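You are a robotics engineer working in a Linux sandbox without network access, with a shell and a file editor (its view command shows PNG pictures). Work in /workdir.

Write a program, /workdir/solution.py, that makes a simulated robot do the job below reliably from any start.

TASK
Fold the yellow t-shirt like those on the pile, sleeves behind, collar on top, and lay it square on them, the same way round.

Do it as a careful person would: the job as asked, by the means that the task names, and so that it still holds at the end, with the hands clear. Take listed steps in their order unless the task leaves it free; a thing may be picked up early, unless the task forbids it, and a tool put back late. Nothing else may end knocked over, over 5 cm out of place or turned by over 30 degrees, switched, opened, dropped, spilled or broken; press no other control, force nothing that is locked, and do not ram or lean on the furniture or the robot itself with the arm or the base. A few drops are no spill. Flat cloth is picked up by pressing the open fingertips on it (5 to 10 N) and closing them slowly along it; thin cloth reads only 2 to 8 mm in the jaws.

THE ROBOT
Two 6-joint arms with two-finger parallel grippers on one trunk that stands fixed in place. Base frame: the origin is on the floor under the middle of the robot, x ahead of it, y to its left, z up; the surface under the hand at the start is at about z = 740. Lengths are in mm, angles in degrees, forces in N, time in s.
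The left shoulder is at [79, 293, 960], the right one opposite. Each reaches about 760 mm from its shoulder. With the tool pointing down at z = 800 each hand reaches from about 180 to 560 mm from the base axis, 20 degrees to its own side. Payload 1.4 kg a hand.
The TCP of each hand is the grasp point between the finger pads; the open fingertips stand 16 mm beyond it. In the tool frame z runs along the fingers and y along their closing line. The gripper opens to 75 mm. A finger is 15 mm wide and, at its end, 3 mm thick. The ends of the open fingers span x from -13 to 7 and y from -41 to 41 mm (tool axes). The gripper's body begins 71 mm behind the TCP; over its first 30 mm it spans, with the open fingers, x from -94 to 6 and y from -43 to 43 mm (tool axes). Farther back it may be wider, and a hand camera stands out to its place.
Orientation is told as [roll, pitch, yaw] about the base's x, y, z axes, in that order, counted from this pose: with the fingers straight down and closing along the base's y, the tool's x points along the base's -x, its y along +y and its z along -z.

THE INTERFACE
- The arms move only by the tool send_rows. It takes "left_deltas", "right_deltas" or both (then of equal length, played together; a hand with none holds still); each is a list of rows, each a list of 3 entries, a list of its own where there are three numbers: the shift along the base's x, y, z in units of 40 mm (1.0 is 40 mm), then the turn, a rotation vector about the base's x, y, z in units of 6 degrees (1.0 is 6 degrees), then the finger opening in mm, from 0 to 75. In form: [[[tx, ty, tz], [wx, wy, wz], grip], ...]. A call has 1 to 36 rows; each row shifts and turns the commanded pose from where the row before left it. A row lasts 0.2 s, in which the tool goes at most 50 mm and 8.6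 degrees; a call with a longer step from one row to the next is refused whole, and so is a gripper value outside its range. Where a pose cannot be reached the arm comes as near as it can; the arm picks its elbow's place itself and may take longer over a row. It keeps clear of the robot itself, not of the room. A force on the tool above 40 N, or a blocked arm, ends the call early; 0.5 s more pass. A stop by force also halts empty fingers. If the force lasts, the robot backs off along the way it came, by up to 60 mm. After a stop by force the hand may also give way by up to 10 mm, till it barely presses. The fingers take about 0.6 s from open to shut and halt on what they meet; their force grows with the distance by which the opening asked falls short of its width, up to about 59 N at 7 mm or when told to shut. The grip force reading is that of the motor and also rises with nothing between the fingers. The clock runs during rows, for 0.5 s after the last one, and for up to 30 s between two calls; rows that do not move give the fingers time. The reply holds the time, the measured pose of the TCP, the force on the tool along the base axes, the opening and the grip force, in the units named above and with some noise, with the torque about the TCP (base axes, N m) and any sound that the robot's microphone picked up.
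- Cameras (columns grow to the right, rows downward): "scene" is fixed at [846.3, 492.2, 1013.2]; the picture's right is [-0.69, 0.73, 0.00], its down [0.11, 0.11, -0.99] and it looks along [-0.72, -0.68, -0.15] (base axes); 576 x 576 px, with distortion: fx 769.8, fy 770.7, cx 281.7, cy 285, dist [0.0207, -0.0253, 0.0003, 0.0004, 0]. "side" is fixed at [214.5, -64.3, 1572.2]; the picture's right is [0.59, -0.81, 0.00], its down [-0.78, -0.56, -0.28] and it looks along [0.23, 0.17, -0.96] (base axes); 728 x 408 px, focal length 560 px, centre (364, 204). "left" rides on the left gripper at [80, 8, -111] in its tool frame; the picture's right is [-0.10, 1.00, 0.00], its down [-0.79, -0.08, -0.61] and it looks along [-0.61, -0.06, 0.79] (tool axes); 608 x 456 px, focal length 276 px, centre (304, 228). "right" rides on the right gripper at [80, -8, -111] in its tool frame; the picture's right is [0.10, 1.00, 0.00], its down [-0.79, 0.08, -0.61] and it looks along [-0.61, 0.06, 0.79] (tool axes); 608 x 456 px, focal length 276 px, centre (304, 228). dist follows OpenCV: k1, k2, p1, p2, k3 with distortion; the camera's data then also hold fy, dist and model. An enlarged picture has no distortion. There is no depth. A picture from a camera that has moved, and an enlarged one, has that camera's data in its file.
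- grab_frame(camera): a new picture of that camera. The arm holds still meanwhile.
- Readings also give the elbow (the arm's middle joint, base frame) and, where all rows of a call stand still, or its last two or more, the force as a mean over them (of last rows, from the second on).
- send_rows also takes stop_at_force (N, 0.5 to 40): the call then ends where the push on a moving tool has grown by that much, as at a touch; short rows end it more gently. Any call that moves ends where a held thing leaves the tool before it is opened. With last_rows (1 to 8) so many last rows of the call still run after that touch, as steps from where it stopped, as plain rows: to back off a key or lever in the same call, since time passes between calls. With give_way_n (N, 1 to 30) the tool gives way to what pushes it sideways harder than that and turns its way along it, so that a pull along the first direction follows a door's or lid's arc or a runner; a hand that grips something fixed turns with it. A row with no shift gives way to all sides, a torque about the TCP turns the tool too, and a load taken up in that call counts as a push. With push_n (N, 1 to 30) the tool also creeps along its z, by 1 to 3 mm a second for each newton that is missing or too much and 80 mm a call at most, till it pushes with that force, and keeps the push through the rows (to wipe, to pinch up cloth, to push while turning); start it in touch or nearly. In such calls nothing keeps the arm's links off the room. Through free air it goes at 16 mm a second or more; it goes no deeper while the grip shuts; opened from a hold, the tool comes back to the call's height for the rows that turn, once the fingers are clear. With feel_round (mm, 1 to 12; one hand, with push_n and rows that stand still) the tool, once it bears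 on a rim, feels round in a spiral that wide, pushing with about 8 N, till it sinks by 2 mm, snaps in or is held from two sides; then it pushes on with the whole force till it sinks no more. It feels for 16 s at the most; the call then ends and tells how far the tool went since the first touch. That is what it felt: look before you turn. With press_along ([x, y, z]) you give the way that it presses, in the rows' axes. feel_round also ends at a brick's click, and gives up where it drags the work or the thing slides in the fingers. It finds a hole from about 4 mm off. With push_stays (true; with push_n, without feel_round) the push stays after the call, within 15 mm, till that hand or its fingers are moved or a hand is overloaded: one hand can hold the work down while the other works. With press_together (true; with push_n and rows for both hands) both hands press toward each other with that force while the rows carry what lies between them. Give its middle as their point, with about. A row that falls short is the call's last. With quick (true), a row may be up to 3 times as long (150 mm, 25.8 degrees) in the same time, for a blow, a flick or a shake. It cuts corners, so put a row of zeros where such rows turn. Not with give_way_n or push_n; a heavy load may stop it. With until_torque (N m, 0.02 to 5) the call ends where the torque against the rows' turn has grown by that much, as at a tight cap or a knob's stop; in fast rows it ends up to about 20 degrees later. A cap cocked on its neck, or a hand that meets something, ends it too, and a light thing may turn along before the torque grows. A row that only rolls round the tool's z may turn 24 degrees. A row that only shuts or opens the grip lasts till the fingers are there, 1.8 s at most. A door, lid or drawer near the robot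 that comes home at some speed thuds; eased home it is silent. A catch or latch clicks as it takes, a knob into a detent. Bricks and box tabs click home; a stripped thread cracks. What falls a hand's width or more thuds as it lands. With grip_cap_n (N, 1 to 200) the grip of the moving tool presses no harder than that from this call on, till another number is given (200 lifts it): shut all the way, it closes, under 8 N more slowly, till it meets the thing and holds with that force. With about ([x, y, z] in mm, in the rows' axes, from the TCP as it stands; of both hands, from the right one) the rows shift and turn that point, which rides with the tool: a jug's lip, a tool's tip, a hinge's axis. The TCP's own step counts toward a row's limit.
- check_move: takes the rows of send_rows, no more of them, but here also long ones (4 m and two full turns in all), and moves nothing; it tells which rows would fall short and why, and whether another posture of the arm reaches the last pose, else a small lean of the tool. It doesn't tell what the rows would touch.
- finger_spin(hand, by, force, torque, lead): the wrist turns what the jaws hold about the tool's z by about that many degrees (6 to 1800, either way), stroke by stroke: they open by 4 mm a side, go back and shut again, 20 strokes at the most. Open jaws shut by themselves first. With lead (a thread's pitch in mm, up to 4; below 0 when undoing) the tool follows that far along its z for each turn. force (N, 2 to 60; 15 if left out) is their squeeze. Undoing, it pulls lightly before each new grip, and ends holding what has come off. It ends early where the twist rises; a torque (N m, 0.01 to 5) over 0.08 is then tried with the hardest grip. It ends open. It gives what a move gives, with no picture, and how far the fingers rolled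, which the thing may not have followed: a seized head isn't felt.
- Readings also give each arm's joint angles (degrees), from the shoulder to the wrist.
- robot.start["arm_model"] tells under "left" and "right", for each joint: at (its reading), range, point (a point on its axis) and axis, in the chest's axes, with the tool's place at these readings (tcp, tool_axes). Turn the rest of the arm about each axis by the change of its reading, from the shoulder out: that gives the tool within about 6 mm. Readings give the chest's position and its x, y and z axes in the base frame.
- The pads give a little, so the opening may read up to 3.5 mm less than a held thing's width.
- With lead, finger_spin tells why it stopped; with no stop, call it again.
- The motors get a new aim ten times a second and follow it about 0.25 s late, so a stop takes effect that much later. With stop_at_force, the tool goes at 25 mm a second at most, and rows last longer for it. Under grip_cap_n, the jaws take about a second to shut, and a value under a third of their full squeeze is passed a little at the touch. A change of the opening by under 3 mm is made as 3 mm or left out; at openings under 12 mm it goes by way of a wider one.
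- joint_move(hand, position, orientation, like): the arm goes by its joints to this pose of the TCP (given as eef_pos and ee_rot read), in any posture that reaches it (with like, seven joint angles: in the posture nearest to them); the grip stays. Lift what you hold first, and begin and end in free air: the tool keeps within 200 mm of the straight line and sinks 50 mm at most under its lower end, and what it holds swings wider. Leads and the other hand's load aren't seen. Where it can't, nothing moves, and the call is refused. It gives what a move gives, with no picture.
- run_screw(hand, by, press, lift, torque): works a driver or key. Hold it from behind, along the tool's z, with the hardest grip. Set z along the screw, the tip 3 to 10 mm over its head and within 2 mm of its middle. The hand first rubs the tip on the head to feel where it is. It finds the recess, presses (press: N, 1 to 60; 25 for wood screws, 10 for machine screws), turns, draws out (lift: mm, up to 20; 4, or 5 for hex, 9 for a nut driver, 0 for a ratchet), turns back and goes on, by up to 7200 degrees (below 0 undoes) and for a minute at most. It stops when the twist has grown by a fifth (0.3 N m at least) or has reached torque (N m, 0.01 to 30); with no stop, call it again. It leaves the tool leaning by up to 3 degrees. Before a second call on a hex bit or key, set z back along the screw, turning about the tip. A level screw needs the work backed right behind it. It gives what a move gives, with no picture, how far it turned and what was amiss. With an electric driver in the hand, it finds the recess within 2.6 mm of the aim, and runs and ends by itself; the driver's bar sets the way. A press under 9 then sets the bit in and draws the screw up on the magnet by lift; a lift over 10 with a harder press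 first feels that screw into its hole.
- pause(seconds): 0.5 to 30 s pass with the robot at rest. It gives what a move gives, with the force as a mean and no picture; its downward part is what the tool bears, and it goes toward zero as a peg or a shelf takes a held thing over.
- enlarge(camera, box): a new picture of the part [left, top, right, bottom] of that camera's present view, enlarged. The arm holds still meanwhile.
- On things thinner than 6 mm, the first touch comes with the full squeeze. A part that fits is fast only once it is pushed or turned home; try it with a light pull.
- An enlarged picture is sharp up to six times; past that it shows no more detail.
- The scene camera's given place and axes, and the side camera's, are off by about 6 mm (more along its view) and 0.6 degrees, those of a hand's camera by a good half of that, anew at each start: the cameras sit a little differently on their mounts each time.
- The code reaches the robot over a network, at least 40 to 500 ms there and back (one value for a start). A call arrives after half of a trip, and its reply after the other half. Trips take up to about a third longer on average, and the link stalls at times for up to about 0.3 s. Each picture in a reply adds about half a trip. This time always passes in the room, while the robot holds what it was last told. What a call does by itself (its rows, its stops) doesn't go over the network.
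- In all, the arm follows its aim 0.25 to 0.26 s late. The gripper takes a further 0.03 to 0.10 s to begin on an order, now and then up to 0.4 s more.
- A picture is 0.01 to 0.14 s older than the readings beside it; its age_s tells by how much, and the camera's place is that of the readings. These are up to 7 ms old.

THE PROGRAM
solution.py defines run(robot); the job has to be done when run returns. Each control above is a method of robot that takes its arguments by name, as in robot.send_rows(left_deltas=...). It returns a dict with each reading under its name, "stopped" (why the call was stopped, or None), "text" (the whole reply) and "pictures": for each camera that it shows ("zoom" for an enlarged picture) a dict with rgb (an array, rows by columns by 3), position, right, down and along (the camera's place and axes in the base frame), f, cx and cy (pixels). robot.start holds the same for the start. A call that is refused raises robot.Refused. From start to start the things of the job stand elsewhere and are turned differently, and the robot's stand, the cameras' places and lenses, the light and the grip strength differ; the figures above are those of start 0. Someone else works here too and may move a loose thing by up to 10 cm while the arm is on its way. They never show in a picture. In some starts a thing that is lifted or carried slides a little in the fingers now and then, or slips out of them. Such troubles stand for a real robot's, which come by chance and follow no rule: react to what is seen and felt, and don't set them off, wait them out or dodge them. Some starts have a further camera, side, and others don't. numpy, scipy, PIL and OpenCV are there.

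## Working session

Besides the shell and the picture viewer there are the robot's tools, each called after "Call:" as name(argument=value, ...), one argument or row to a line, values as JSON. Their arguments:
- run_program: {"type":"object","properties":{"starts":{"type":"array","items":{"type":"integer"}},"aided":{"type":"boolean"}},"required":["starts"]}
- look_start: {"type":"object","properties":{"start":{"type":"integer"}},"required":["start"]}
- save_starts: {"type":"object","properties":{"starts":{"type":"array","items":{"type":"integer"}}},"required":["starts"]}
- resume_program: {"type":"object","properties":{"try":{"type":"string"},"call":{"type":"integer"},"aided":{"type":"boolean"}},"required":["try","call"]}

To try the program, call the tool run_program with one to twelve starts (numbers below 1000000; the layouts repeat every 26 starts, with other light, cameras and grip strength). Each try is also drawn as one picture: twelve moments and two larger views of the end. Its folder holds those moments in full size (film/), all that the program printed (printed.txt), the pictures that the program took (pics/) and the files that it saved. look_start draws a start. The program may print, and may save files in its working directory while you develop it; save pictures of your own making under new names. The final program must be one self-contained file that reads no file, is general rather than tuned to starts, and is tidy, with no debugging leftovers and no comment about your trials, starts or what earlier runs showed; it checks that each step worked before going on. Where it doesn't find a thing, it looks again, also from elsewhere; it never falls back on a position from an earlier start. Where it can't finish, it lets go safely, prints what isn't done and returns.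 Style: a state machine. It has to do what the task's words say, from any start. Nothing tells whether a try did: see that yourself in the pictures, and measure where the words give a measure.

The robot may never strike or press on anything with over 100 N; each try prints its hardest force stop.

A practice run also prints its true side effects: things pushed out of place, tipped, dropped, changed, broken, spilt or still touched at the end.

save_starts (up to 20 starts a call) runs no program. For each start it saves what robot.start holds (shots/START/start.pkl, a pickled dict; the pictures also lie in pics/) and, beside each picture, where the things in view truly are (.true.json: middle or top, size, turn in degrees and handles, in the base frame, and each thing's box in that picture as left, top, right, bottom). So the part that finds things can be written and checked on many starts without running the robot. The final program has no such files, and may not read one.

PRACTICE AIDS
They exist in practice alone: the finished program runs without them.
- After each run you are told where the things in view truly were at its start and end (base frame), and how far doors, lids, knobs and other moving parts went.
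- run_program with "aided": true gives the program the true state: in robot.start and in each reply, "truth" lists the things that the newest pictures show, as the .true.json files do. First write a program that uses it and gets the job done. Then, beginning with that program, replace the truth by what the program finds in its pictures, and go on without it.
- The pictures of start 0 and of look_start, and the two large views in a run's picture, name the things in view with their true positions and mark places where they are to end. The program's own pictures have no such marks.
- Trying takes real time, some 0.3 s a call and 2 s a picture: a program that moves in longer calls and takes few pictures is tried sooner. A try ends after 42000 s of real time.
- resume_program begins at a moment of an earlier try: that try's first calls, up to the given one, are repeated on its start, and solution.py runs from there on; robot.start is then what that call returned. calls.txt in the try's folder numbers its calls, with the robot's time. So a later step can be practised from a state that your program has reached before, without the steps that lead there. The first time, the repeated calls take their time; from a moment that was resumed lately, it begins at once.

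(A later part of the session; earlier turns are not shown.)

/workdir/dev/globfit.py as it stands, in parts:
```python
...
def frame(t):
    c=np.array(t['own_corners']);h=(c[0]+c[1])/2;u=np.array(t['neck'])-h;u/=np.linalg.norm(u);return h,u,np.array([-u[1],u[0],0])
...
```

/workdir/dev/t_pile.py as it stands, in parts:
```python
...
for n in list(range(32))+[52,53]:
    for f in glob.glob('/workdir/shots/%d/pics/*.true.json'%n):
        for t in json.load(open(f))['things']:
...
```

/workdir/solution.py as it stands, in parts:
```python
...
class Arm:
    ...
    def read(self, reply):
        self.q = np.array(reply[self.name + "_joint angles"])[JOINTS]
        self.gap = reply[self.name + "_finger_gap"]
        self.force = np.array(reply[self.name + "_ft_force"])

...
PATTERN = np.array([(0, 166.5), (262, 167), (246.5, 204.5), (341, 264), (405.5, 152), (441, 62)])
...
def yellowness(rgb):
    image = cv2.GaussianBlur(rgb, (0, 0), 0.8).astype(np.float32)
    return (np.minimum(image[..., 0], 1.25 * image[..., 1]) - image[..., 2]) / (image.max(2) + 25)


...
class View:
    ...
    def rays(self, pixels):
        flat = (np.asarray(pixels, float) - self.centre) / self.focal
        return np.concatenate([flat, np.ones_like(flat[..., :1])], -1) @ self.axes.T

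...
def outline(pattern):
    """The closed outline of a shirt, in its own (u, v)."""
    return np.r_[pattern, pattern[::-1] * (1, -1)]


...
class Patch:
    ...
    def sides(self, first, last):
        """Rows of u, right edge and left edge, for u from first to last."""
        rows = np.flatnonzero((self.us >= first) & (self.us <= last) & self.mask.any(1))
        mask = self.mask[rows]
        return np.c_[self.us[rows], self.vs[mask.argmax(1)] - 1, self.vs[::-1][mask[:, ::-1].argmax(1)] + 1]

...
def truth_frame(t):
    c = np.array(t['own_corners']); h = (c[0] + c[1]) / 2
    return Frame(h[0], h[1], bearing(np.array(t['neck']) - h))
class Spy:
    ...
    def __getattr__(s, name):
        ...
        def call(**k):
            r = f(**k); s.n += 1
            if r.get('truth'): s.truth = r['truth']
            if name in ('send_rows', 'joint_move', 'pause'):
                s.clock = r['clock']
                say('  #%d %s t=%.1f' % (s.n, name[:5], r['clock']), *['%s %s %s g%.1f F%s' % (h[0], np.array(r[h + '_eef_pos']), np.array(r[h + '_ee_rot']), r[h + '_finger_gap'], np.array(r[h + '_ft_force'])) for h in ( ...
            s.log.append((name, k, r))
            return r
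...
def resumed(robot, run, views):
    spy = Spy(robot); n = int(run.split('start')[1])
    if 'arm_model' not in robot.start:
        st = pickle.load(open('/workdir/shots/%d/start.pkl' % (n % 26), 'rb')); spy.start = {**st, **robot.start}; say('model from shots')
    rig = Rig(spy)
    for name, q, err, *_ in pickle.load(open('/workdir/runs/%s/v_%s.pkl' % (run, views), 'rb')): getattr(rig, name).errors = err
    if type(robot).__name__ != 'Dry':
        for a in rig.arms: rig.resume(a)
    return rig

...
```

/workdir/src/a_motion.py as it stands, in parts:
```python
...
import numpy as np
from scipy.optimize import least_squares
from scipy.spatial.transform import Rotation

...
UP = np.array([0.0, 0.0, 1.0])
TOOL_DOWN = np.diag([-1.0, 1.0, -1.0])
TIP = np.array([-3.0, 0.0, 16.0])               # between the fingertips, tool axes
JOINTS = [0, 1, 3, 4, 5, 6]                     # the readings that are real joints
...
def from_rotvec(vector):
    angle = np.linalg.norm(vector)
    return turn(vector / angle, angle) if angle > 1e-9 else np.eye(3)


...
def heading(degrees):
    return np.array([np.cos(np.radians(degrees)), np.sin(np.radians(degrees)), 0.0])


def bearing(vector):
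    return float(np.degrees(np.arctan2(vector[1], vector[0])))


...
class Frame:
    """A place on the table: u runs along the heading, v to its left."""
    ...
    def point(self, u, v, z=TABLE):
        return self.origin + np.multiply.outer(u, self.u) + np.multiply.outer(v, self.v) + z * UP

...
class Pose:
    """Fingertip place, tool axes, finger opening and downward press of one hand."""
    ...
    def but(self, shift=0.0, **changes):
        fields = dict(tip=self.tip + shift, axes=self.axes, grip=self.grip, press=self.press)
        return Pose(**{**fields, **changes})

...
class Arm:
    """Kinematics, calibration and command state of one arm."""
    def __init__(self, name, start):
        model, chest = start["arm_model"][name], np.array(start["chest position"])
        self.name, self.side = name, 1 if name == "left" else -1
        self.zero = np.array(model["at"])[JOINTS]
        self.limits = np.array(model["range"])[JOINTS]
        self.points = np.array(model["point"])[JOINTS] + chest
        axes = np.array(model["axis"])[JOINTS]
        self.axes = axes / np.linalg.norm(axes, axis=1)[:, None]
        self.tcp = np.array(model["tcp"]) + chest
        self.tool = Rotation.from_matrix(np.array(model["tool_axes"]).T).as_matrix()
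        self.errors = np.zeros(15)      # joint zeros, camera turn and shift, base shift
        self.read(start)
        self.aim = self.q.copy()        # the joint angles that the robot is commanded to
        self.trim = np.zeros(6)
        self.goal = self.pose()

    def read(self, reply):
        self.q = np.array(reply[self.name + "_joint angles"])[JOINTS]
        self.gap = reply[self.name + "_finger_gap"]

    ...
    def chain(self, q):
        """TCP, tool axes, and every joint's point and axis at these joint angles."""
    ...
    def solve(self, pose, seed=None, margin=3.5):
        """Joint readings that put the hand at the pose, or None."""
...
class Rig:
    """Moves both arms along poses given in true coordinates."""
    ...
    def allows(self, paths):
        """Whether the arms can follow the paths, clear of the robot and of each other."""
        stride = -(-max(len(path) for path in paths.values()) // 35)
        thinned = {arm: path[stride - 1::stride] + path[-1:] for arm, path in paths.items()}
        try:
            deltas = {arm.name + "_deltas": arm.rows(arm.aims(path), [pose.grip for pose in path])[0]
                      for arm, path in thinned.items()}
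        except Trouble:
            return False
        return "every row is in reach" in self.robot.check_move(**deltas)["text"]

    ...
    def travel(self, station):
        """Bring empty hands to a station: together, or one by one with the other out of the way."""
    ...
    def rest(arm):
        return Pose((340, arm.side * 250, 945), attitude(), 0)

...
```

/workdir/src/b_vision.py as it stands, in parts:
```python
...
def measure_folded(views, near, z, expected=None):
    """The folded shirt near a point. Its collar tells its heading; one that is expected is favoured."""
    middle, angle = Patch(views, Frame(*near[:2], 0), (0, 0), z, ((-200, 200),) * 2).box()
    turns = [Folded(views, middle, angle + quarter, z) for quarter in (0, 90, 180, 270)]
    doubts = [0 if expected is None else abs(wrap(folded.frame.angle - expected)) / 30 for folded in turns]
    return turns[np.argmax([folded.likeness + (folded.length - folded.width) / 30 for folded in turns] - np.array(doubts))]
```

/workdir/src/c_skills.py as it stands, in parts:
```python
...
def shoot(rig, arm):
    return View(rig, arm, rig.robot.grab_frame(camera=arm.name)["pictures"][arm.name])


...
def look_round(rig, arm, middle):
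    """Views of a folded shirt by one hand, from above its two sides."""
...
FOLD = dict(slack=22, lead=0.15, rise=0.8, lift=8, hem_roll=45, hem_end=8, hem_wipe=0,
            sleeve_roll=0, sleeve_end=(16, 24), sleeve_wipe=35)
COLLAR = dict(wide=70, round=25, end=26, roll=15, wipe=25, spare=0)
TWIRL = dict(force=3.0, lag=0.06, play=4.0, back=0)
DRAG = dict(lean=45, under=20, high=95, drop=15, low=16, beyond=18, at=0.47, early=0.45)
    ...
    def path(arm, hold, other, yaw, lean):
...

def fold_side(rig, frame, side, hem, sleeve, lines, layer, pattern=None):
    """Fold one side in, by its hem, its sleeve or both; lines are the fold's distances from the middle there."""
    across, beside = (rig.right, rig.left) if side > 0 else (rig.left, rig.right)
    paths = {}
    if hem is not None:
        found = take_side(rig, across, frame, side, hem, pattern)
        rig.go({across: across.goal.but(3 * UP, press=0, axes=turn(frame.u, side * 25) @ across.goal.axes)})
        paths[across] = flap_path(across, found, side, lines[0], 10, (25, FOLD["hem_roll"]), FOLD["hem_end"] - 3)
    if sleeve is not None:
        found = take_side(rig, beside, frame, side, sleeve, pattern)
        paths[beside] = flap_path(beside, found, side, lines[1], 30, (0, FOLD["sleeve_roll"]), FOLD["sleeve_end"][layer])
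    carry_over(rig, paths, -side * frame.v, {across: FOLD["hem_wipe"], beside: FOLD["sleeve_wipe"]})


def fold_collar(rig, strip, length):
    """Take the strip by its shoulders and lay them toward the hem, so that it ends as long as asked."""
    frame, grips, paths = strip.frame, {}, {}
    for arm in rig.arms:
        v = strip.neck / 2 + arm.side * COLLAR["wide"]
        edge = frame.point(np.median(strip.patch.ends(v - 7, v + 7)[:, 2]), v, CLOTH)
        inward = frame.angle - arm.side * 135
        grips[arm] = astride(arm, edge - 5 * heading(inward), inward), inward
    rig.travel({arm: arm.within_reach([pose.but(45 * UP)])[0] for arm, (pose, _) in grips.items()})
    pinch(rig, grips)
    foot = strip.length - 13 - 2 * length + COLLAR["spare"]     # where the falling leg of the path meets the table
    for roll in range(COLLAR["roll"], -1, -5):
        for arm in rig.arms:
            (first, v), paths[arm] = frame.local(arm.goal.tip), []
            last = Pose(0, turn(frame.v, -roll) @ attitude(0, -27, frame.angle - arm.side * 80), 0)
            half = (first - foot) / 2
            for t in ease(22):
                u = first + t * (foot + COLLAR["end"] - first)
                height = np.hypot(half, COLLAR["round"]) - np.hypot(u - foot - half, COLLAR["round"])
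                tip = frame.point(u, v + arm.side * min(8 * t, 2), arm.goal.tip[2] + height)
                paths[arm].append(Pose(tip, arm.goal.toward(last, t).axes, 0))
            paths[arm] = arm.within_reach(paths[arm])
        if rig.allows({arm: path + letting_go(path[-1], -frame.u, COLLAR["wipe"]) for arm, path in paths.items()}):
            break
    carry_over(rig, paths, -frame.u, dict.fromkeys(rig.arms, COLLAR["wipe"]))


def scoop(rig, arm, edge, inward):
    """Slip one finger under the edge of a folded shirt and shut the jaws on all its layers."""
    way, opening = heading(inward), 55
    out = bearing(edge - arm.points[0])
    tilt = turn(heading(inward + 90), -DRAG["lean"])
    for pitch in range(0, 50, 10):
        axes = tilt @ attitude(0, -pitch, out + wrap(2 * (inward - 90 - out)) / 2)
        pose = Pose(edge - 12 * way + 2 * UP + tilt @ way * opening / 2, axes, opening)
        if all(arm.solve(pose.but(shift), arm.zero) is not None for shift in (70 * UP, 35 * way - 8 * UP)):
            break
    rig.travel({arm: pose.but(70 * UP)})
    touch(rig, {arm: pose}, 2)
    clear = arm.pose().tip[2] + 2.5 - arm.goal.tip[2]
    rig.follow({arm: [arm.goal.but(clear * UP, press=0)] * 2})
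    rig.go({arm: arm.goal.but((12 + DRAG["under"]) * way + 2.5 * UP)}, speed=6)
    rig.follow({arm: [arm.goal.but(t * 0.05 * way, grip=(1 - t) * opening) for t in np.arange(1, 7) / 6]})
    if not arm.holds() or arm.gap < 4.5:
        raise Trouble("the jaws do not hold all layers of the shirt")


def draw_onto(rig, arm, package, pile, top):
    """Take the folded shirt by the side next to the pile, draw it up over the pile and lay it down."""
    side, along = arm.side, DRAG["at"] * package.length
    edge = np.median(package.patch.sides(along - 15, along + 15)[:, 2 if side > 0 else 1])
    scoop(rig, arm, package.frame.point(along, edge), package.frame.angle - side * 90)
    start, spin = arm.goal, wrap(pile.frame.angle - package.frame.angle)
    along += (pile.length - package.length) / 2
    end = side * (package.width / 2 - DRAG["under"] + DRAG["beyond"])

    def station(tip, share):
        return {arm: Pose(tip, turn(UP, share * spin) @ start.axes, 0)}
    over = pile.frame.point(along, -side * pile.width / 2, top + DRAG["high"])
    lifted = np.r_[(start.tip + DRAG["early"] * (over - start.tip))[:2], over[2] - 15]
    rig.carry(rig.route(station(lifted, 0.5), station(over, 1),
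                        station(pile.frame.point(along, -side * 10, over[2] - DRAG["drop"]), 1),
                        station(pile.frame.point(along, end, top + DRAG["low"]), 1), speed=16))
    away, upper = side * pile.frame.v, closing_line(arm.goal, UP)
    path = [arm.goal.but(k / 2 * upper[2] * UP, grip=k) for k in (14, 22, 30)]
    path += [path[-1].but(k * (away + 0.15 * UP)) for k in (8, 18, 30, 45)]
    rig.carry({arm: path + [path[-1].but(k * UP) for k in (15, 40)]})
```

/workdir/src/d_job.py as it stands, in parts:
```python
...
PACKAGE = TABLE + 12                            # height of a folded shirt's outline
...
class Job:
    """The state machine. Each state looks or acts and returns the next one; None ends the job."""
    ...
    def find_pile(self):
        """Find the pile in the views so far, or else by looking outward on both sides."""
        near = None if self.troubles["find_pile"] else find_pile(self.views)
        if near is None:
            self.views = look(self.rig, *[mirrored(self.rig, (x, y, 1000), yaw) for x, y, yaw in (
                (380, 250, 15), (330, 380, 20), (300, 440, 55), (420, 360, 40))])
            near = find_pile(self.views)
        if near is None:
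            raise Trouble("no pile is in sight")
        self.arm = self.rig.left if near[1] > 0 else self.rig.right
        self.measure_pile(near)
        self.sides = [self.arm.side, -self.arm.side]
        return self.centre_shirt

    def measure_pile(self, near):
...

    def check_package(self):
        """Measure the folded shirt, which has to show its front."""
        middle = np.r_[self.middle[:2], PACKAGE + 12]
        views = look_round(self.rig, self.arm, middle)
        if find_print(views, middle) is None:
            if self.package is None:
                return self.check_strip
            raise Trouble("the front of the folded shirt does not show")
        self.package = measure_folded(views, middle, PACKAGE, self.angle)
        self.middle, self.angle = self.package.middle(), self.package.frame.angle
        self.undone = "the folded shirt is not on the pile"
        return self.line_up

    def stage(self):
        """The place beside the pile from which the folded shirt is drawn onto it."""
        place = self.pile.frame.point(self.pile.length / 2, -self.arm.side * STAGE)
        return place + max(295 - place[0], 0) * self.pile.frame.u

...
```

```bash
cd /workdir; python3 - <<'E'
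p='src/c_skills.py'; s=open(p).read()
s=s.replace("arm.goal.but(t * 0.05 * way, grip=(1 - t) * opening)","arm.goal.but(2 * t * UP, grip=(1 - t) * opening)")
open(p,'w').write(s)
p='src/d_job.py'; s=open(p).read()
s=s.replace('''        self.sides = [self.arm.side, -self.arm.side]
''','''        self.sides = [self.arm.side, -self.arm.side]
        self.rig.travel({self.arm: self.rig.rest(self.arm)})
''')
old=s[s.index("    def check_package(self):"):s.index("    def stage(self):")]
new='''    def check_package(self):
        """Measure the folded shirt; if it is still a strip, go back to that."""
        middle = np.r_[self.middle[:2], PACKAGE + 12]
        self.package = measure_folded(look_round(self.rig, self.arm, middle), middle, PACKAGE, self.angle)
        if self.package.length > 1.5 * self.pile.length:
            return self.check_strip
        self.middle, self.angle = self.package.middle(), self.package.frame.angle
        self.undone = "the folded shirt is not on the pile"
        return self.line_up

'''
s=s.replace(old,new)
open(p,'w').write(s)
p='src/a_motion.py'; s=open(p).read()
s=s.replace("from scipy.optimize import least_squares\n","")
open(p,'w').write(s)
E
grep -n least_squares src/*.py
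cat > dev/hook.py <<'E'


# ---- development harness
import os, pickle, time, traceback
START = int(os.path.basename(os.getcwd()).split('start')[1].split('_')[0]) if 'start' in os.path.basename(os.getcwd()) else 0
OUT = open('out.txt', 'w', buffering=1)
np.set_printoptions(linewidth=200, formatter={'float': lambda v: '%.1f' % v})
def say(*a): print(*a, file=OUT)
RESUME = None; STOP = None; TRACE = (); SNAPS = {}
class Halt(BaseException): pass
class Spy:
    def __init__(s, robot): s.r = robot; s.start = robot.start; s.n = 0; s.truth = {}; s.clock = 0; s.note(robot.start); s.state = ''; s.k = 0
    def note(s, r):
        for t in r.get('truth') or []:
            if 'own_corners' in t: s.truth['shirt'] = t
            elif 'folded' in t['name'] and t['centre'][2] > 785: s.truth['pile'] = t
    def tell(s, label):
        t = s.truth.get('shirt')
        if t: say('TRUTH', label, dict(c=np.array(t['own_corners']).round().astype(int).tolist(), neck=t['neck'], top=t['top_z'], centre=t.get('centre'), size=t.get('size'), pile=[s.truth.get('pile', {}).get(k) for k in ('centre', 'yaw')]))
    def snap(s, cam, name):
        try: p = s.grab_frame(camera=cam)['pictures'][cam]['rgb']
        except Exception: return
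        cv2.imwrite('s_%03d_%s.jpg' % (s.n, name), p[..., ::-1])
    def __getattr__(s, name):
        f = getattr(s.r, name)
        if name == 'Refused': return f
        def call(**k):
            r = f(**k); s.n += 1; s.note(r)
            if name in ('send_rows', 'joint_move', 'pause'):
                s.clock = r['clock']
                say('  #%d %s t=%.1f' % (s.n, name[:5], r['clock']), *['%s %s %s g%.1f F%s' % (h[0], np.array(r[h + '_eef_pos']), np.array(r[h + '_ee_rot']), r[h + '_finger_gap'], np.array(r[h + '_ft_force'])) for h in ('left', 'right') if h + '_deltas' in k or k.get('hand') == h], r['stopped'] or '', [r[x] for x in r if 'reach' in x] or '')
            if name == 'check_move' and 'every row is in reach' not in r['text']: say('  #%d check' % s.n, r['text'][:260].replace('\n', ' '))
            return r
        return call
def freeze(o):
    if isinstance(o, Arm): return ('arm', o.name)
    if isinstance(o, (Frame, Pose, Folded, Patch, View)): return ('obj', type(o).__name__, {k: freeze(v) for k, v in o.__dict__.items() if k != 'yellow'})
    if isinstance(o, list): return [freeze(x) for x in o]
    return o
def thaw(o, rig):
    if isinstance(o, tuple) and len(o) and isinstance(o[0], str):
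        if o[0] == 'arm': return getattr(rig, o[1])
        if o[0] == 'obj':
            c = globals()[o[1]]; x = c.__new__(c); x.__dict__.update({k: thaw(v, rig) for k, v in o[2].items()})
            if o[1] == 'View': x.yellow = yellowness(x.rgb)
            return x
    if isinstance(o, list): return [thaw(x, rig) for x in o]
    return o
def keep(name, V):
    pickle.dump([(v.arm.name, v.q, v.arm.errors, v.rgb, v.focal, v.centre, v.mount_place, v.mount_axes, v.clear.astype(np.uint8)) for v in V], open('v_%s.pkl' % name, 'wb'))
def brief(p): return None if p is None else '%s %.1f L %.0f W %.0f neck %.0f like %.1f' % (p.middle()[:2], p.frame.angle, p.length, p.width, p.neck, p.likeness)
def after(name, call):
    f = globals()[name]
    def g(*a, **k):
        r = f(*a, **k); call(r, *a, **k); return r
    globals()[name] = g
def looked(V, rig, *a):
    s = rig.robot; s.k += 1; keep('%02d_%s' % (s.k, s.state), V); s.tell('%02d_%s' % (s.k, s.state))
after('look', looked)
after('fit_shirt', lambda r, *a: say('FIT', r[0].origin[:2], '%.1f share %.2f' % (r[0].angle, r[2])))
after('pinch', lambda r, rig, g: say('PINCH', [(a.name, a.gap) for a in g]))
after('scoop', lambda r, rig, arm, *a: (say('SCOOP', arm.gap, arm.goal.tip), rig.robot.snap(arm.name, 'scoop')))
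_follow = Rig.follow
def follow(rig, paths, **k):
    _follow(rig, paths, **k); s = rig.robot
    if s.state in TRACE and any(a.gap > 0.6 and a.goal.grip in (0, 24, 30) for a in paths): s.snap('scene', s.state); s.tell('trace')
Rig.follow = follow
def watched(name):
    f = getattr(Job, name)
    def state(job):
        s = job.rig.robot; s.state = name; say('STATE', name, 'call', s.n, 't %.0f' % s.clock)
        data = dict(state=name, k=s.k, job={k: freeze(v) for k, v in job.__dict__.items() if k not in ('rig', 'views')}, views=freeze(job.views) if name == 'fold_side' and len(job.sides) == 1 else [],
                    arms={a.name: {k: freeze(v) for k, v in a.__dict__.items()} for a in job.rig.arms})
        pickle.dump(data, open('st_%03d_%s.pkl' % (s.n, name), 'wb'))
        if STOP and STOP(job, name): raise Halt()
        try: r = f(job)
        except Exception as e: say('TROUBLE', name, repr(e)); say(traceback.format_exc()[-900:]); raise
        if name in ('find_pile', 'check_pile'): say('PILE', brief(job.pile), job.top)
        if name in ('check_strip',) or r is not None and r.__name__ == 'draw_in': say('STRIP', brief(job.strip), job.strip.patch.sides(10, 420)[::25, 1:].T.astype(int).tolist())
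        if name == 'check_package': say('PACKAGE', brief(job.package))
        if name == 'inspect': say('OVERHANG', job.overhang)
        if name == 'find_shirt': say('ERRORS', job.rig.left.errors, job.rig.right.errors)
        return r
    state.__name__ = name; setattr(Job, name, state)
for _n in [k for k, v in vars(Job).items() if callable(v) and k not in ('__init__', 'run', 'second_look', 'measure_pile', 'fold_lines', 'stage') and v.__code__.co_argcount == 1]: watched(_n)
def variant(k): pass
def run(robot):
    spy = Spy(robot); variant(START // 26); job = None
    if RESUME and type(robot).__name__ != 'Dry':
        import glob
        folder, call = RESUME(robot.start); path = sorted(glob.glob('/workdir/runs/%s/st_%03d_*.pkl' % (folder, call)), key=os.path.getmtime)[0]; data = pickle.load(open(path, 'rb'))
        spy.start = {**pickle.load(open('/workdir/shots/%d/start.pkl' % (START % 26), 'rb')), **robot.start}; spy.n = call; spy.k = data['k']
        job = Job(spy)
        for a in job.rig.arms: a.__dict__.update({k: thaw(v, job.rig) for k, v in data['arms'][a.name].items()}); a.read(robot.start)
        job.__dict__.update({k: thaw(v, job.rig) for k, v in data['job'].items()}); job.views = thaw(data['views'], job.rig)
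        job.visits[data['state']] -= 1; job.find_shirt = getattr(job, data['state'])
    try: (job or Job(spy)).run()
    except Halt: pass
    except Exception as e: say(traceback.format_exc()); print('CRASH', repr(e)[:150])
E
cat > dev/build.sh <<'E'
#!/bin/bash
# usage: build.sh [variant files]  -> /workdir/solution.py ; without arguments the clean program
cd /workdir
if [ $# -gt 0 ]; then cat src/[a-y]_*.py dev/hook.py "$@" > ${TARGET:-solution.py}; else cat src/[a-y]_*.py > ${TARGET:-solution.py}; fi
python3 -m py_compile ${TARGET:-solution.py}
E
cp dev/dry.py dev/dry_old.py
cat > dev/dry.py <<'E'
"""kinematic dry run of solution.py with rendered flat shapes"""
import sys,os,pickle,json,numpy as np,cv2,time
n=int(sys.argv[1]);d='/tmp/dry/000_start%d'%n;os.system('rm -rf '+d);os.makedirs(d,exist_ok=True);os.chdir(d)
SRC=os.environ.get('TARGET','/workdir/solution.py')
G={};exec(compile(open(SRC).read(),SRC,'exec'),G);globals().update({k:v for k,v in G.items() if k[0]!='_' and k not in('n','d')})
def folded_shape(L,W=180): return np.array([(0,-W/2),(0,W/2),(L-19,W/2),(L-8,62),(L+3,52),(L-6,38),(L-12,0),(L-6,-38),(L+3,-52),(L-8,-62),(L-19,-W/2)])
class Dry:
    class Refused(Exception): pass
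    def __init__(s,n):
        s.start=pickle.load(open('/workdir/shots/%d/start.pkl'%(n%26),'rb'));s.A={h:Arm(h,s.start) for h in('left','right')};s.t=0
        T=[];import glob
        for f in sorted(glob.glob('/workdir/shots/%d/pics/*.true.json'%(n%26))):
            j=json.load(open(f));T+=j if isinstance(j,list) else j.get('things',[])
        s.cmd={h:list(a.chain(a.q)[:2]) for h,a in s.A.items()};s.mount={}
        for h,a in s.A.items():
            p=s.start['pictures'][h];tcp,tool=s.cmd[h];s.mount[h]=(tool.T@(np.array(p['position'])-tcp),tool.T@np.array([p['right'],p['down'],p['along']]).T,p)
        t=[t for t in T if 'own_corners' in t][0];c=np.array(t['own_corners']);h=(c[0]+c[1])/2
        s.f=Frame(h[0],h[1],bearing(np.array(t['neck'])-h));s.shape=outline(PATTERN);s.z=743;s.mark=False
        x,y,a=pickle.load(open('/workdir/dev/piles.pkl','rb')).get(n%26,(420,-520,-80));s.q=Frame(*(np.array([x,y,0])-110*heading(a+90))[:2],a+90);s.pinched=0
    def reply(s):
        r=dict(clock=s.t,stopped=None,text='')
        for h,a in s.A.items():
            q=np.insert(a.q,2,0);tcp,tool=a.chain(a.q)[:2]
            r.update({h+'_joint angles':q,h+'_finger_gap':max(a.gap,7*s.pinched),h+'_ft_force':[0,0,0],h+'_eef_pos':tcp,h+'_ee_rot':Rotation.from_matrix(tool@TOOL_DOWN.T).as_euler('xyz',degrees=True),h+'_gripper_force':0})
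        return r
    def send_rows(s,**k):
        for h,a in s.A.items():
            rows=k.get(h+'_deltas') or []
            assert len(rows)<=36
            for t,w,g in rows:
                assert np.linalg.norm(t)*40<=50 and np.linalg.norm(w)*6<=8.6
                s.cmd[h]=[s.cmd[h][0]+40*np.array(t),from_rotvec(6*np.array(w))@s.cmd[h][1]];a.gap=g
                tip=s.cmd[h][0]+s.cmd[h][1]@TIP;tip[2]=max(tip[2],743+max(0,abs(s.cmd[h][1][2,1])*g/2-3))
                q=a.solve(Pose(tip,s.cmd[h][1],0),margin=0)
                if q is not None:a.q=q
        s.t+=.5+.2*max(len(v) for x,v in k.items() if 'deltas' in x)
        return s.reply()
    def joint_move(s,hand,like,**k):
        a=s.A[hand];a.q=np.array(like)[JOINTS];s.cmd[hand]=list(a.chain(a.q)[:2]);return s.reply()
    def check_move(s,**k): return dict(text='every row is in reach')
    def pause(s,seconds): return s.reply()
    def grab_frame(s,camera):
        if camera not in s.A: raise s.Refused()
        a=s.A[camera];tcp,tool=a.chain(a.q)[:2];mp,ma,p=s.mount[camera];P=tcp+tool@mp;X=tool@ma
        r,c=np.indices((456,608));rays=np.stack([(c+.5-p['cx'])/p['f'],(r+.5-p['cy'])/p['f'],np.ones(r.shape)],-1)@X.T
        rgb=np.full((456,608,3),120.);disc=np.array([101+27*np.cos(np.arange(24)*.262),27*np.sin(np.arange(24)*.262)]).T
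        Y,B=(200,170,60),(90,90,200);layers=[(s.z,s.f,s.shape,Y),(797,s.q,folded_shape(218),Y),(802,s.q,disc,B)]+[(s.z+10,s.f,disc,B)]*s.mark
        for z,f,shape,col in sorted(layers,key=lambda l:l[0]):
            pts=P+rays*(z-P[2])/np.minimum(rays[...,2:],-1e-3);m=np.zeros((1200,1800),np.uint8)
            cv2.fillPoly(m,[np.round(f.point(*shape.T)[:,1::-1]+(900,0)).astype(np.int32)],255)
            y=cv2.remap(m,(pts[...,1]+900).astype(np.float32),pts[...,0].astype(np.float32),1)[...,None]/255
            rgb=y*col+(1-y)*rgb
        return dict(pictures={camera:dict(p,rgb=rgb.astype(np.uint8),position=P,right=X[:,0],down=X[:,1],along=X[:,2])})
R=Dry(n)
def then(name,call):
    f=G[name]
    def g(*a,**k):
        R.pinched=name in('fold_side','fold_collar','draw_onto');r=f(*a,**k);R.pinched=0;call(*a,**k);return r
    G[name]=g
def slid(rig,start,end,*a): R.f=end
def side(rig,f,s,*a):
    R.shape=R.shape.copy();m=R.shape[:,1]*s>90;R.shape[m,1]=s*90;R.shape[m&(R.shape[:,0]>400),0]=425
    if np.abs(R.shape[:,1]).max()<91:R.shape=folded_shape(440)
def collar(*a): R.f=Frame(*R.f.point(207,0)[:2],R.f.angle+180);R.shape=folded_shape(220);R.z=752;R.mark=True
def shoved(rig,arm,a,b,spin,*x): h=R.f.angle+spin*.97;R.f=Frame(*(R.f.point(110,0)+b-a-110*heading(h))[:2],h)
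def drawn(*a): R.f=Frame(*R.q.point(0,18)[:2],R.q.angle);R.z=812
for k,v in dict(slide=slid,fold_side=side,fold_collar=collar,shove=shoved,draw_onto=drawn).items():then(k,v)
t=time.time();G['run'](R);print('dry',n,'sim %.0f s, real %.0f s'%(R.t,time.time()-t))
E
echo > dev/v0.py; dev/build.sh dev/v0.py; python3 dev/dry.py 1; grep -v '^  #' /tmp/dry/000_start1/out.txt
```

```text
The shirt lies folded on the pile.
dry 1 sim 247 s, real 11 s
STATE find_shirt call 0 t 0
FIT [214.8 40.2] 3.9 share 1.00
ERRORS [0.0 0.1 -0.1 0.0 0.1 0.1 0.0 0.0 -0.0 -0.4 0.1 -0.1 0.1 -0.2 -0.1] [0.1 0.1 -0.2 0.1 0.0 0.1 -0.0 -0.0 0.0 -0.5 -0.1 -0.0 -0.1 0.2 -1.4]
STATE find_pile call 20 t 10
PILE [296.9 -367.6] -8.9 L 219 W 182 neck 0 like 2.4 802.2702935324675
STATE centre_shirt call 36 t 25
STATE check_flat call 45 t 36
FIT [279.5 12.6] 0.1 share 0.93
STATE centre_shirt call 53 t 40
STATE fold_side call 53 t 40
FIT [279.5 12.2] -0.1 share 0.26
PINCH [('left', 7)]
FIT [279.9 13.6] -0.1 share 0.20
PINCH [('right', 7)]
STATE check_side call 72 t 68
FIT [279.6 11.8] 0.2 share 0.54
STATE fold_side call 80 t 73
FIT [278.7 12.3] 0.2 share 0.38
PINCH [('right', 7)]
FIT [280.4 10.6] 0.2 share 0.20
PINCH [('left', 7)]
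STATE check_side call 99 t 101
FIT [279.6 35.2] -0.0 share 0.16
STRIP [500.0 12.7] 0.2 L 441 W 180 neck -1 like 2.3 [[-89, -89, -91, -91, -91, -91, -91, -91, -91], [91, 91, 91, 91, 91, 91, 91, 91, 89]]
STATE draw_in call 107 t 105
STATE check_strip call 116 t 115
STRIP [455.2 13.0] 0.3 L 440 W 182 neck 0 like 2.3 [[-89, -91, -91, -91, -91, -89, -91, -91, -91], [91, 91, 91, 89, 91, 91, 91, 91, 91]]
STATE fold_collar call 124 t 118
PINCH [('left', 7), ('right', 7)]
STATE check_package call 134 t 135
PACKAGE [331.1 13.4] -179.6 L 221 W 182 neck 0 like 2.2
STATE line_up call 148 t 146
STATE check_package call 158 t 168
PACKAGE [342.3 -86.0] -3.5 L 221 W 180 neck 0 like 2.2
STATE line_up call 170 t 177
STATE check_pile call 170 t 177
PILE [296.8 -367.6] -8.9 L 219 W 182 neck 0 like 2.3 802.3193567753764
STATE lay_on call 182 t 187
SCOOP 7 [332.5 -137.1 764.7]
STATE inspect call 195 t 210
OVERHANG [1.0 2.6 -8.0 16.0]
STATE inspect call 216 t 233
OVERHANG [1.0 1.1 -4.0 4.0]
STATE finish call 228 t 244
```

```bash
cd /workdir; seq 0 25 | xargs -P2 -I{} sh -c 'python3 dev/dry.py {} 2>&1 | tr "\n" " " | cut -c1-400; echo'; grep -c line_up /tmp/dry/*/out.txt | tr '\n' ' ' | sed 's#/tmp/dry/000_start##g; s#/out.txt##g'
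```

```text
The shirt lies folded on the pile. dry 1 sim 247 s, real 12 s 

The shirt lies folded on the pile. dry 0 sim 256 s, real 13 s 

The shirt lies folded on the pile. dry 3 sim 245 s, real 13 s 

The shirt lies folded on the pile. dry 2 sim 271 s, real 15 s 

The shirt lies folded on the pile. dry 5 sim 248 s, real 12 s 

The shirt lies folded on the pile. dry 4 sim 268 s, real 14 s 

The shirt lies folded on the pile. dry 6 sim 247 s, real 12 s 

The shirt lies folded on the pile. dry 7 sim 243 s, real 11 s 

The shirt lies folded on the pile. dry 8 sim 247 s, real 12 s 

The shirt lies folded on the pile. dry 9 sim 272 s, real 13 s 

The shirt lies folded on the pile. dry 10 sim 246 s, real 10 s 

The shirt lies folded on the pile. dry 11 sim 247 s, real 11 s 

The shirt lies folded on the pile. dry 12 sim 247 s, real 11 s 

The shirt lies folded on the pile. dry 13 sim 247 s, real 11 s 

The shirt lies folded on the pile. dry 14 sim 272 s, real 12 s 

The shirt lies folded on the pile. dry 15 sim 245 s, real 11 s 

The shirt lies folded on the pile. dry 16 sim 270 s, real 12 s 

The shirt lies folded on the pile. dry 17 sim 274 s, real 12 s 

The shirt lies folded on the pile. dry 18 sim 265 s, real 12 s 

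The shirt lies folded on the pile. dry 19 sim 247 s, real 13 s 

The shirt lies folded on the pile. dry 20 sim 245 s, real 11 s 

The shirt lies folded on the pile. dry 21 sim 249 s, real 11 s 

The shirt lies folded on the pile. dry 22 sim 245 s, real 12 s 

The shirt lies folded on the pile. dry 23 sim 273 s, real 12 s 

The shirt lies folded on the pile. dry 24 sim 271 s, real 12 s 

The shirt lies folded on the pile. dry 25 sim 269 s, real 12 s 

0:3 1:2 10:2 106:0 108:0 11:2 12:2 13:2 134:0 14:3 142:0 15:2 16:3 160:0 17:3 18:3 186:0 19:2 2:3 20:2 21:2 22:2 23:3 24:3 25:3 28:0 3:2 30:0 34:0 4:3 5:2 56:0 6:2 625:0 63:0 654:0 681:0 7:2 71:0 711:0 737:0 738:0 764:0 793:0 8:2 82:0 821:0 87:0 9:3 90:0 
```

```bash
cd /workdir; cat > dev/v1.py <<'E'
TRACE = ('fold_side', 'fold_collar')
def variant(k):
    k %= 12
    end, roll, wipe = [((14, 22), 0, 35), ((18, 28), 0, 35), ((26, 34), 0, 35), ((14, 22), 25, 35), ((18, 28), 25, 35), ((26, 34), 25, 35), ((14, 22), 0, 20), ((18, 28), 0, 20),
                       ((18, 28), 25, 20), ((18, 28), 0, 35), ((14, 22), 25, 0), ((35, 42), 25, 35)][k]
    FOLD.update(sleeve_end=end, sleeve_roll=roll, sleeve_wipe=wipe)
    if k in (8, 9): FOLD.update(lead=0.3, rise=0.7)
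    COLLAR.update(round=(25, 60)[k % 2])
    TWIRL.update(force=(3, 6)[k // 2 % 2], back=(0, 12)[k % 2])
    DRAG.update(high=(95, 75, 115)[k % 3], beyond=15)
    say(FOLD, COLLAR, TWIRL, DRAG)
E
dev/build.sh dev/v1.py; python3 dev/dry.py 5 ; python3 -c "print([26*(36+k)+l for k,l in enumerate((2,3,6,7,9,12,16,19,21,22,23,24))])"
```

```text
The shirt lies folded on the pile.
dry 5 sim 248 s, real 10 s
[938, 965, 994, 1021, 1049, 1078, 1108, 1137, 1165, 1192, 1219, 1246]
```

Call:
run_program(
  starts=[938,965,994,1021,1049,1078,1108,1137,1165,1192,1219,1246],
  aided=true,
)

```text
start 938: the program ran to its end; ended at 439 s after 286 calls; force stops 0; side effects: none; picture: runs/023_start938/film.png
truly, at the start (base frame, mm): yellow t-shirt middle [498.0, 139.0, 742.0], its own corners (two of the hem, then the upper outer ends) [[315.0, -81.0, 742.0], [232.0, 242.0, 742.0], [546.0, 412.0, 743.0], [672.0, -77.0, 743.0]], the middle of its top edge [694.0, 189.0, 742.0], 100% lying open; folded yellow t-shirt middle [540.0, -360.0, 792.0], turned -93.0 degrees
truly, at the end (base frame, mm): yellow t-shirt middle [534.0, -385.0, 814.0], its own corners (two of the hem, then the upper outer ends) [[625.0, -334.0, 811.0], [603.0, -447.0, 812.0], [556.0, -336.0, 811.0], [549.0, -434.0, 816.0]], the middle of its top edge [638.0, -423.0, 804.0], 29% lying open; folded yellow t-shirt middle [539.0, -366.0, 792.0], turned -91.0 degrees; folded yellow t-shirt middle [543.0, -369.0, 771.0], turned -91.0 degrees; folded yellow t-shirt middle [549.0, -365.0, 750.0], turned -94.0 degrees
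Not done: the folded shirt does not lie square on the pile.

start 965: the program ran to its end; ended at 411 s after 268 calls; force stops 0; side effects: none; picture: runs/023_start965/film.png
truly, at the start (base frame, mm): yellow t-shirt middle [415.0, -22.0, 742.0], its own corners (two of the hem, then the upper outer ends) [[170.0, -168.0, 742.0], [198.0, 164.0, 742.0], [551.0, 220.0, 743.0], [508.0, -283.0, 743.0]], the middle of its top edge [617.0, -38.0, 742.0], 100% lying open; folded yellow t-shirt middle [382.0, -492.0, 792.0], turned -72.0 degrees; folded yellow t-shirt middle [388.0, -497.0, 771.0], turned -71.0 degrees; folded yellow t-shirt middle [391.0, -488.0, 750.0], turned -73.0 degrees
truly, at the end (base frame, mm): yellow t-shirt middle [381.0, -507.0, 816.0], its own corners (two of the hem, then the upper outer ends) [[457.0, -449.0, 811.0], [470.0, -511.0, 809.0], [383.0, -462.0, 811.0], [425.0, -556.0, 821.0]], the middle of its top edge [487.0, -492.0, 804.0], 27% lying open; folded yellow t-shirt middle [388.0, -509.0, 792.0], turned -68.0 degrees; folded yellow t-shirt middle [388.0, -497.0, 771.0], turned -71.0 degrees; folded yellow t-shirt middle [391.0, -488.0, 750.0], turned -73.0 degrees
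The shirt lies folded on the pile.

start 994: the program ran to its end; ended at 431 s after 306 calls; force stops 0; side effects: none; picture: runs/023_start994/film.png
truly, at the start (base frame, mm): yellow t-shirt middle [476.0, 107.0, 742.0], its own corners (two of the hem, then the upper outer ends) [[298.0, -116.0, 742.0], [208.0, 204.0, 742.0], [517.0, 381.0, 743.0], [655.0, -105.0, 743.0]], the middle of its top edge [671.0, 162.0, 742.0], 100% lying open; folded yellow t-shirt middle [319.0, -292.0, 792.0], turned -79.0 degrees; folded yellow t-shirt middle [325.0, -293.0, 771.0], turned -78.0 degrees; folded yellow t-shirt middle [329.0, -286.0, 750.0], turned -81.0 degrees
truly, at the end (base frame, mm): yellow t-shirt middle [316.0, -296.0, 814.0], its own corners (two of the hem, then the upper outer ends) [[380.0, -194.0, 800.0], [397.0, -338.0, 813.0], [339.0, -278.0, 807.0], [298.0, -231.0, 815.0]], the middle of its top edge [431.0, -291.0, 804.0], 31% lying open; folded yellow t-shirt middle [324.0, -314.0, 792.0], turned -77.0 degrees; folded yellow t-shirt middle [325.0, -293.0, 771.0], turned -78.0 degrees; folded yellow t-shirt middle [329.0, -286.0, 750.0], turned -81.0 degrees
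The shirt lies folded on the pile.

start 1021: the program ran to its end; ended at 370 s after 289 calls; force stops 0; side effects: none; picture: runs/023_start1021/film.png
truly, at the start (base frame, mm): yellow t-shirt middle [489.0, -36.0, 742.0], its own corners (two of the hem, then the upper outer ends) [[241.0, -177.0, 742.0], [276.0, 154.0, 742.0], [630.0, 203.0, 743.0], [577.0, -299.0, 743.0]], the middle of its top edge [691.0, -57.0, 742.0], 100% lying open; folded yellow t-shirt middle [344.0, -413.0, 792.0], turned -75.0 degrees; folded yellow t-shirt middle [351.0, -417.0, 771.0], turned -74.0 degrees; folded yellow t-shirt middle [355.0, -407.0, 750.0], turned -77.0 degrees
truly, at the end (base frame, mm): yellow t-shirt middle [337.0, -424.0, 815.0], its own corners (two of the hem, then the upper outer ends) [[394.0, -357.0, 813.0], [422.0, -447.0, 812.0], [326.0, -382.0, 814.0], [372.0, -420.0, 813.0]], the middle of its top edge [450.0, -400.0, 804.0], 29% lying open; folded yellow t-shirt middle [345.0, -415.0, 792.0], turned -74.0 degrees; folded yellow t-shirt middle [351.0, -417.0, 771.0], turned -74.0 degrees; folded yellow t-shirt middle [355.0, -407.0, 750.0], turned -77.0 degrees
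The shirt lies folded on the pile.

start 1049: the program ran to its end; ended at 124 s after 104 calls; force stops 0; side effects: none; picture: runs/023_start1049/film.png
truly, at the start (base frame, mm): yellow t-shirt middle [453.0, 81.0, 742.0], its own corners (two of the hem, then the upper outer ends) [[288.0, -152.0, 742.0], [180.0, 163.0, 742.0], [479.0, 357.0, 743.0], [644.0, -120.0, 743.0]], the middle of its top edge [644.0, 147.0, 742.0], 100% lying open; folded yellow t-shirt middle [415.0, -349.0, 792.0], turned -107.0 degrees; folded yellow t-shirt middle [415.0, -359.0, 771.0], turned -106.0 degrees; folded yellow t-shirt middle [422.0, -353.0, 750.0], turned -108.0 degrees
truly, at the end (base frame, mm): yellow t-shirt middle [489.0, 51.0, 745.0], its own corners (two of the hem, then the upper outer ends) [[286.0, -54.0, 760.0], [239.0, 139.0, 742.0], [568.0, 286.0, 742.0], [609.0, 83.0, 761.0]], the middle of its top edge [691.0, 49.0, 742.0], 78% lying open; folded yellow t-shirt middle [415.0, -349.0, 792.0], turned -107.0 degrees; folded yellow t-shirt middle [415.0, -359.0, 771.0], turned -106.0 degrees; folded yellow t-shirt middle [422.0, -353.0, 750.0], turned -108.0 degrees
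Trouble in check_side: the right hand does not reach [480.0 -73.0 935.0]
Trouble in check_side: the right hand does not reach [480.0 -73.0 935.0]
Trouble in check_side: the right hand does not reach [480.0 -73.0 935.0]
Not done: the shirt is not folded.

start 1078: the program ran to its end; ended at 410 s after 259 calls; force stops 0; side effects: none; picture: runs/023_start1078/film.png
truly, at the start (base frame, mm): yellow t-shirt middle [498.0, -28.0, 742.0], its own corners (two of the hem, then the upper outer ends) [[225.0, -112.0, 742.0], [331.0, 203.0, 742.0], [687.0, 175.0, 743.0], [527.0, -304.0, 743.0]], the middle of its top edge [690.0, -92.0, 742.0], 100% lying open; folded yellow t-shirt middle [357.0, -497.0, 792.0], turned -101.0 degrees; folded yellow t-shirt middle [358.0, -511.0, 771.0], turned -100.0 degrees; folded yellow t-shirt middle [365.0, -505.0, 750.0], turned -102.0 degrees
truly, at the end (base frame, mm): yellow t-shirt middle [349.0, -510.0, 815.0], its own corners (two of the hem, then the upper outer ends) [[467.0, -391.0, 773.0], [422.0, -563.0, 816.0], [375.0, -481.0, 807.0], [391.0, -524.0, 814.0]], the middle of its top edge [453.0, -545.0, 804.0], 30% lying open; folded yellow t-shirt middle [357.0, -497.0, 792.0], turned -101.0 degrees; folded yellow t-shirt middle [358.0, -511.0, 771.0], turned -100.0 degrees; folded yellow t-shirt middle [365.0, -505.0, 750.0], turned -102.0 degrees
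Trouble in check_side: left hand out of reach, approached as far as the arm can: row 1 (row 1: the arm would meet the other arm; short by 29.0 mm and 2.0 degrees)
The shirt lies folded on the pile.

start 1108: the program ran to its end; ended at 436 s after 328 calls; force stops 0; side effects: none; picture: runs/023_start1108/film.png
truly, at the start (base frame, mm): yellow t-shirt middle [520.0, 83.0, 742.0], its own corners (two of the hem, then the upper outer ends) [[281.0, -73.0, 742.0], [297.0, 260.0, 742.0], [646.0, 329.0, 743.0], [623.0, -175.0, 743.0]], the middle of its top edge [723.0, 73.0, 742.0], 100% lying open; folded yellow t-shirt middle [421.0, -392.0, 792.0], turned -121.0 degrees; folded yellow t-shirt middle [418.0, -396.0, 771.0], turned -120.0 degrees; folded yellow t-shirt middle [426.0, -394.0, 750.0], turned -122.0 degrees
truly, at the end (base frame, mm): yellow t-shirt middle [400.0, -401.0, 816.0], its own corners (two of the hem, then the upper outer ends) [[501.0, -386.0, 810.0], [445.0, -466.0, 810.0], [439.0, -360.0, 814.0], [407.0, -477.0, 822.0]], the middle of its top edge [495.0, -469.0, 804.0], 29% lying open; folded yellow t-shirt middle [411.0, -407.0, 792.0], turned -116.0 degrees; folded yellow t-shirt middle [417.0, -398.0, 771.0], turned -119.0 degrees; folded yellow t-shirt middle [425.0, -395.0, 750.0], turned -122.0 degrees
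Trouble in lay_on: the jaws do not hold all layers of the shirt
Trouble in lay_on: the jaws do not hold all layers of the shirt
The shirt lies folded on the pile.

start 1137: the program ran to its end; ended at 341 s after 299 calls; force stops 0; side effects: none; picture: runs/023_start1137/film.png
truly, at the start (base frame, mm): yellow t-shirt middle [496.0, -42.0, 742.0], its own corners (two of the hem, then the upper outer ends) [[243.0, -173.0, 742.0], [291.0, 156.0, 742.0], [646.0, 191.0, 743.0], [573.0, -308.0, 743.0]], the middle of its top edge [697.0, -71.0, 742.0], 100% lying open; folded yellow t-shirt middle [491.0, -580.0, 792.0], turned -74.0 degrees; folded yellow t-shirt middle [497.0, -584.0, 771.0], turned -73.0 degrees; folded yellow t-shirt middle [501.0, -575.0, 750.0], turned -76.0 degrees
truly, at the end (base frame, mm): yellow t-shirt middle [494.0, -600.0, 815.0], its own corners (two of the hem, then the upper outer ends) [[545.0, -531.0, 809.0], [577.0, -601.0, 814.0], [515.0, -567.0, 807.0], [552.0, -624.0, 831.0]], the middle of its top edge [596.0, -579.0, 804.0], 27% lying open; folded yellow t-shirt middle [497.0, -584.0, 771.0], turned -73.0 degrees; folded yellow t-shirt middle [501.0, -575.0, 750.0], turned -76.0 degrees; folded yellow t-shirt middle [504.0, -613.0, 792.0], turned -67.0 degrees
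Trouble in fold_collar: left hand out of reach, approached as far as the arm can: row 8 (row 8: the arm would meet the robot's body; short by 6.0 mm and 0.0 degrees)
Not done: the folded shirt does not lie square on the pile.

start 1165: the program ran to its end; ended at 30 s after 32 calls; force stops 0; side effects: none; picture: runs/023_start1165/film.png
truly, at the start (base frame, mm): yellow t-shirt middle [533.0, -136.0, 742.0], its own corners (two of the hem, then the upper outer ends) [[299.0, -298.0, 742.0], [305.0, 35.0, 742.0], [651.0, 114.0, 742.0], [644.0, -390.0, 743.0]], the middle of its top edge [736.0, -139.0, 742.0], 100% lying open
truly, at the end (base frame, mm): yellow t-shirt middle [533.0, -136.0, 742.0], its own corners (two of the hem, then the upper outer ends) [[299.0, -298.0, 742.0], [305.0, 35.0, 742.0], [651.0, 114.0, 742.0], [644.0, -390.0, 743.0]], the middle of its top edge [736.0, -139.0, 742.0], 100% lying open; folded yellow t-shirt middle [405.0, -557.0, 792.0], turned -96.0 degrees; folded yellow t-shirt middle [408.0, -568.0, 771.0], turned -95.0 degrees; folded yellow t-shirt middle [414.0, -564.0, 750.0], turned -98.0 degrees
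Trouble in find_pile: the left hand does not reach [380.0 250.0 1000.0]
Trouble in find_pile: the left hand does not reach [380.0 250.0 1000.0]
Trouble in find_pile: the left hand does not reach [380.0 250.0 1000.0]
Not done: the shirt is not folded.

start 1192: the program ran to its end; ended at 207 s after 145 calls; force stops 0; side effects: none; picture: runs/023_start1192/film.png
truly, at the start (base frame, mm): yellow t-shirt middle [418.0, 44.0, 742.0], its own corners (two of the hem, then the upper outer ends) [[196.0, -136.0, 742.0], [178.0, 197.0, 742.0], [519.0, 302.0, 743.0], [547.0, -202.0, 743.0]], the middle of its top edge [621.0, 55.0, 742.0], 100% lying open; folded yellow t-shirt middle [481.0, -470.0, 792.0], turned -107.0 degrees; folded yellow t-shirt middle [482.0, -481.0, 771.0], turned -106.0 degrees
truly, at the end (base frame, mm): yellow t-shirt middle [473.0, 41.0, 744.0], its own corners (two of the hem, then the upper outer ends) [[256.0, -41.0, 767.0], [239.0, 163.0, 742.0], [584.0, 263.0, 742.0], [561.0, 78.0, 759.0]], the middle of its top edge [676.0, 12.0, 742.0], 78% lying open; folded yellow t-shirt middle [481.0, -470.0, 792.0], turned -107.0 degrees; folded yellow t-shirt middle [482.0, -481.0, 771.0], turned -106.0 degrees; folded yellow t-shirt middle [488.0, -475.0, 750.0], turned -108.0 degrees
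Trouble in fold_side: right hand out of reach, approached as far as the arm can: row 7 (row 7: the arm would meet the other arm; short by 13.0 mm and 3.0 degrees)
Trouble in check_side: the left hand does not reach [480.0 117.0 935.0]
Trouble in check_side: the left hand does not reach [480.0 117.0 935.0]
Trouble in check_side: the left hand does not reach [480.0 117.0 935.0]
Not done: the shirt is not folded.

start 1219: the program ran to its end; ended at 560 s after 369 calls; force stops 0; side effects: none; picture: runs/023_start1219/film.png
truly, at the start (base frame, mm): yellow t-shirt middle [487.0, -98.0, 742.0], its own corners (two of the hem, then the upper outer ends) [[237.0, -235.0, 742.0], [277.0, 95.0, 742.0], [631.0, 139.0, 743.0], [571.0, -362.0, 743.0]], the middle of its top edge [688.0, -122.0, 742.0], 100% lying open; folded yellow t-shirt middle [507.0, -489.0, 792.0], turned -118.0 degrees; folded yellow t-shirt middle [504.0, -492.0, 771.0], turned -117.0 degrees; folded yellow t-shirt middle [512.0, -490.0, 750.0], turned -120.0 degrees
truly, at the end (base frame, mm): yellow t-shirt middle [496.0, -487.0, 816.0], its own corners (two of the hem, then the upper outer ends) [[597.0, -481.0, 814.0], [532.0, -559.0, 815.0], [524.0, -494.0, 807.0], [495.0, -459.0, 807.0]], the middle of its top edge [574.0, -564.0, 808.0], 29% lying open; folded yellow t-shirt middle [496.0, -513.0, 792.0], turned -113.0 degrees; folded yellow t-shirt middle [504.0, -492.0, 771.0], turned -117.0 degrees; folded yellow t-shirt middle [512.0, -490.0, 750.0], turned -120.0 degrees
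Trouble in lay_on: the jaws do not hold all layers of the shirt
Trouble in lay_on: the jaws do not hold all layers of the shirt
The shirt lies folded on the pile.

start 1246: the program ran to its end; ended at 400 s after 264 calls; force stops 0; side effects: none; picture: runs/023_start1246/film.png
truly, at the start (base frame, mm): yellow t-shirt middle [505.0, 106.0, 742.0], its own corners (two of the hem, then the upper outer ends) [[291.0, -83.0, 742.0], [258.0, 248.0, 742.0], [594.0, 368.0, 743.0], [644.0, -134.0, 743.0]], the middle of its top edge [707.0, 126.0, 742.0], 100% lying open; folded yellow t-shirt middle [475.0, -348.0, 792.0], turned -101.0 degrees; folded yellow t-shirt middle [477.0, -363.0, 771.0], turned -100.0 degrees; folded yellow t-shirt middle [483.0, -356.0, 750.0], turned -102.0 degrees
truly, at the end (base frame, mm): yellow t-shirt middle [465.0, -348.0, 817.0], its own corners (two of the hem, then the upper outer ends) [[554.0, -312.0, 811.0], [517.0, -419.0, 820.0], [484.0, -361.0, 807.0], [489.0, -293.0, 811.0]], the middle of its top edge [538.0, -381.0, 804.0], 28% lying open; folded yellow t-shirt middle [472.0, -357.0, 792.0], turned -100.0 degrees; folded yellow t-shirt middle [476.0, -364.0, 771.0], turned -100.0 degrees; folded yellow t-shirt middle [483.0, -357.0, 750.0], turned -102.0 degrees
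Trouble in line_up: the right hand does not reach [304.0 -5.0 818.0]
The shirt lies folded on the pile.
```

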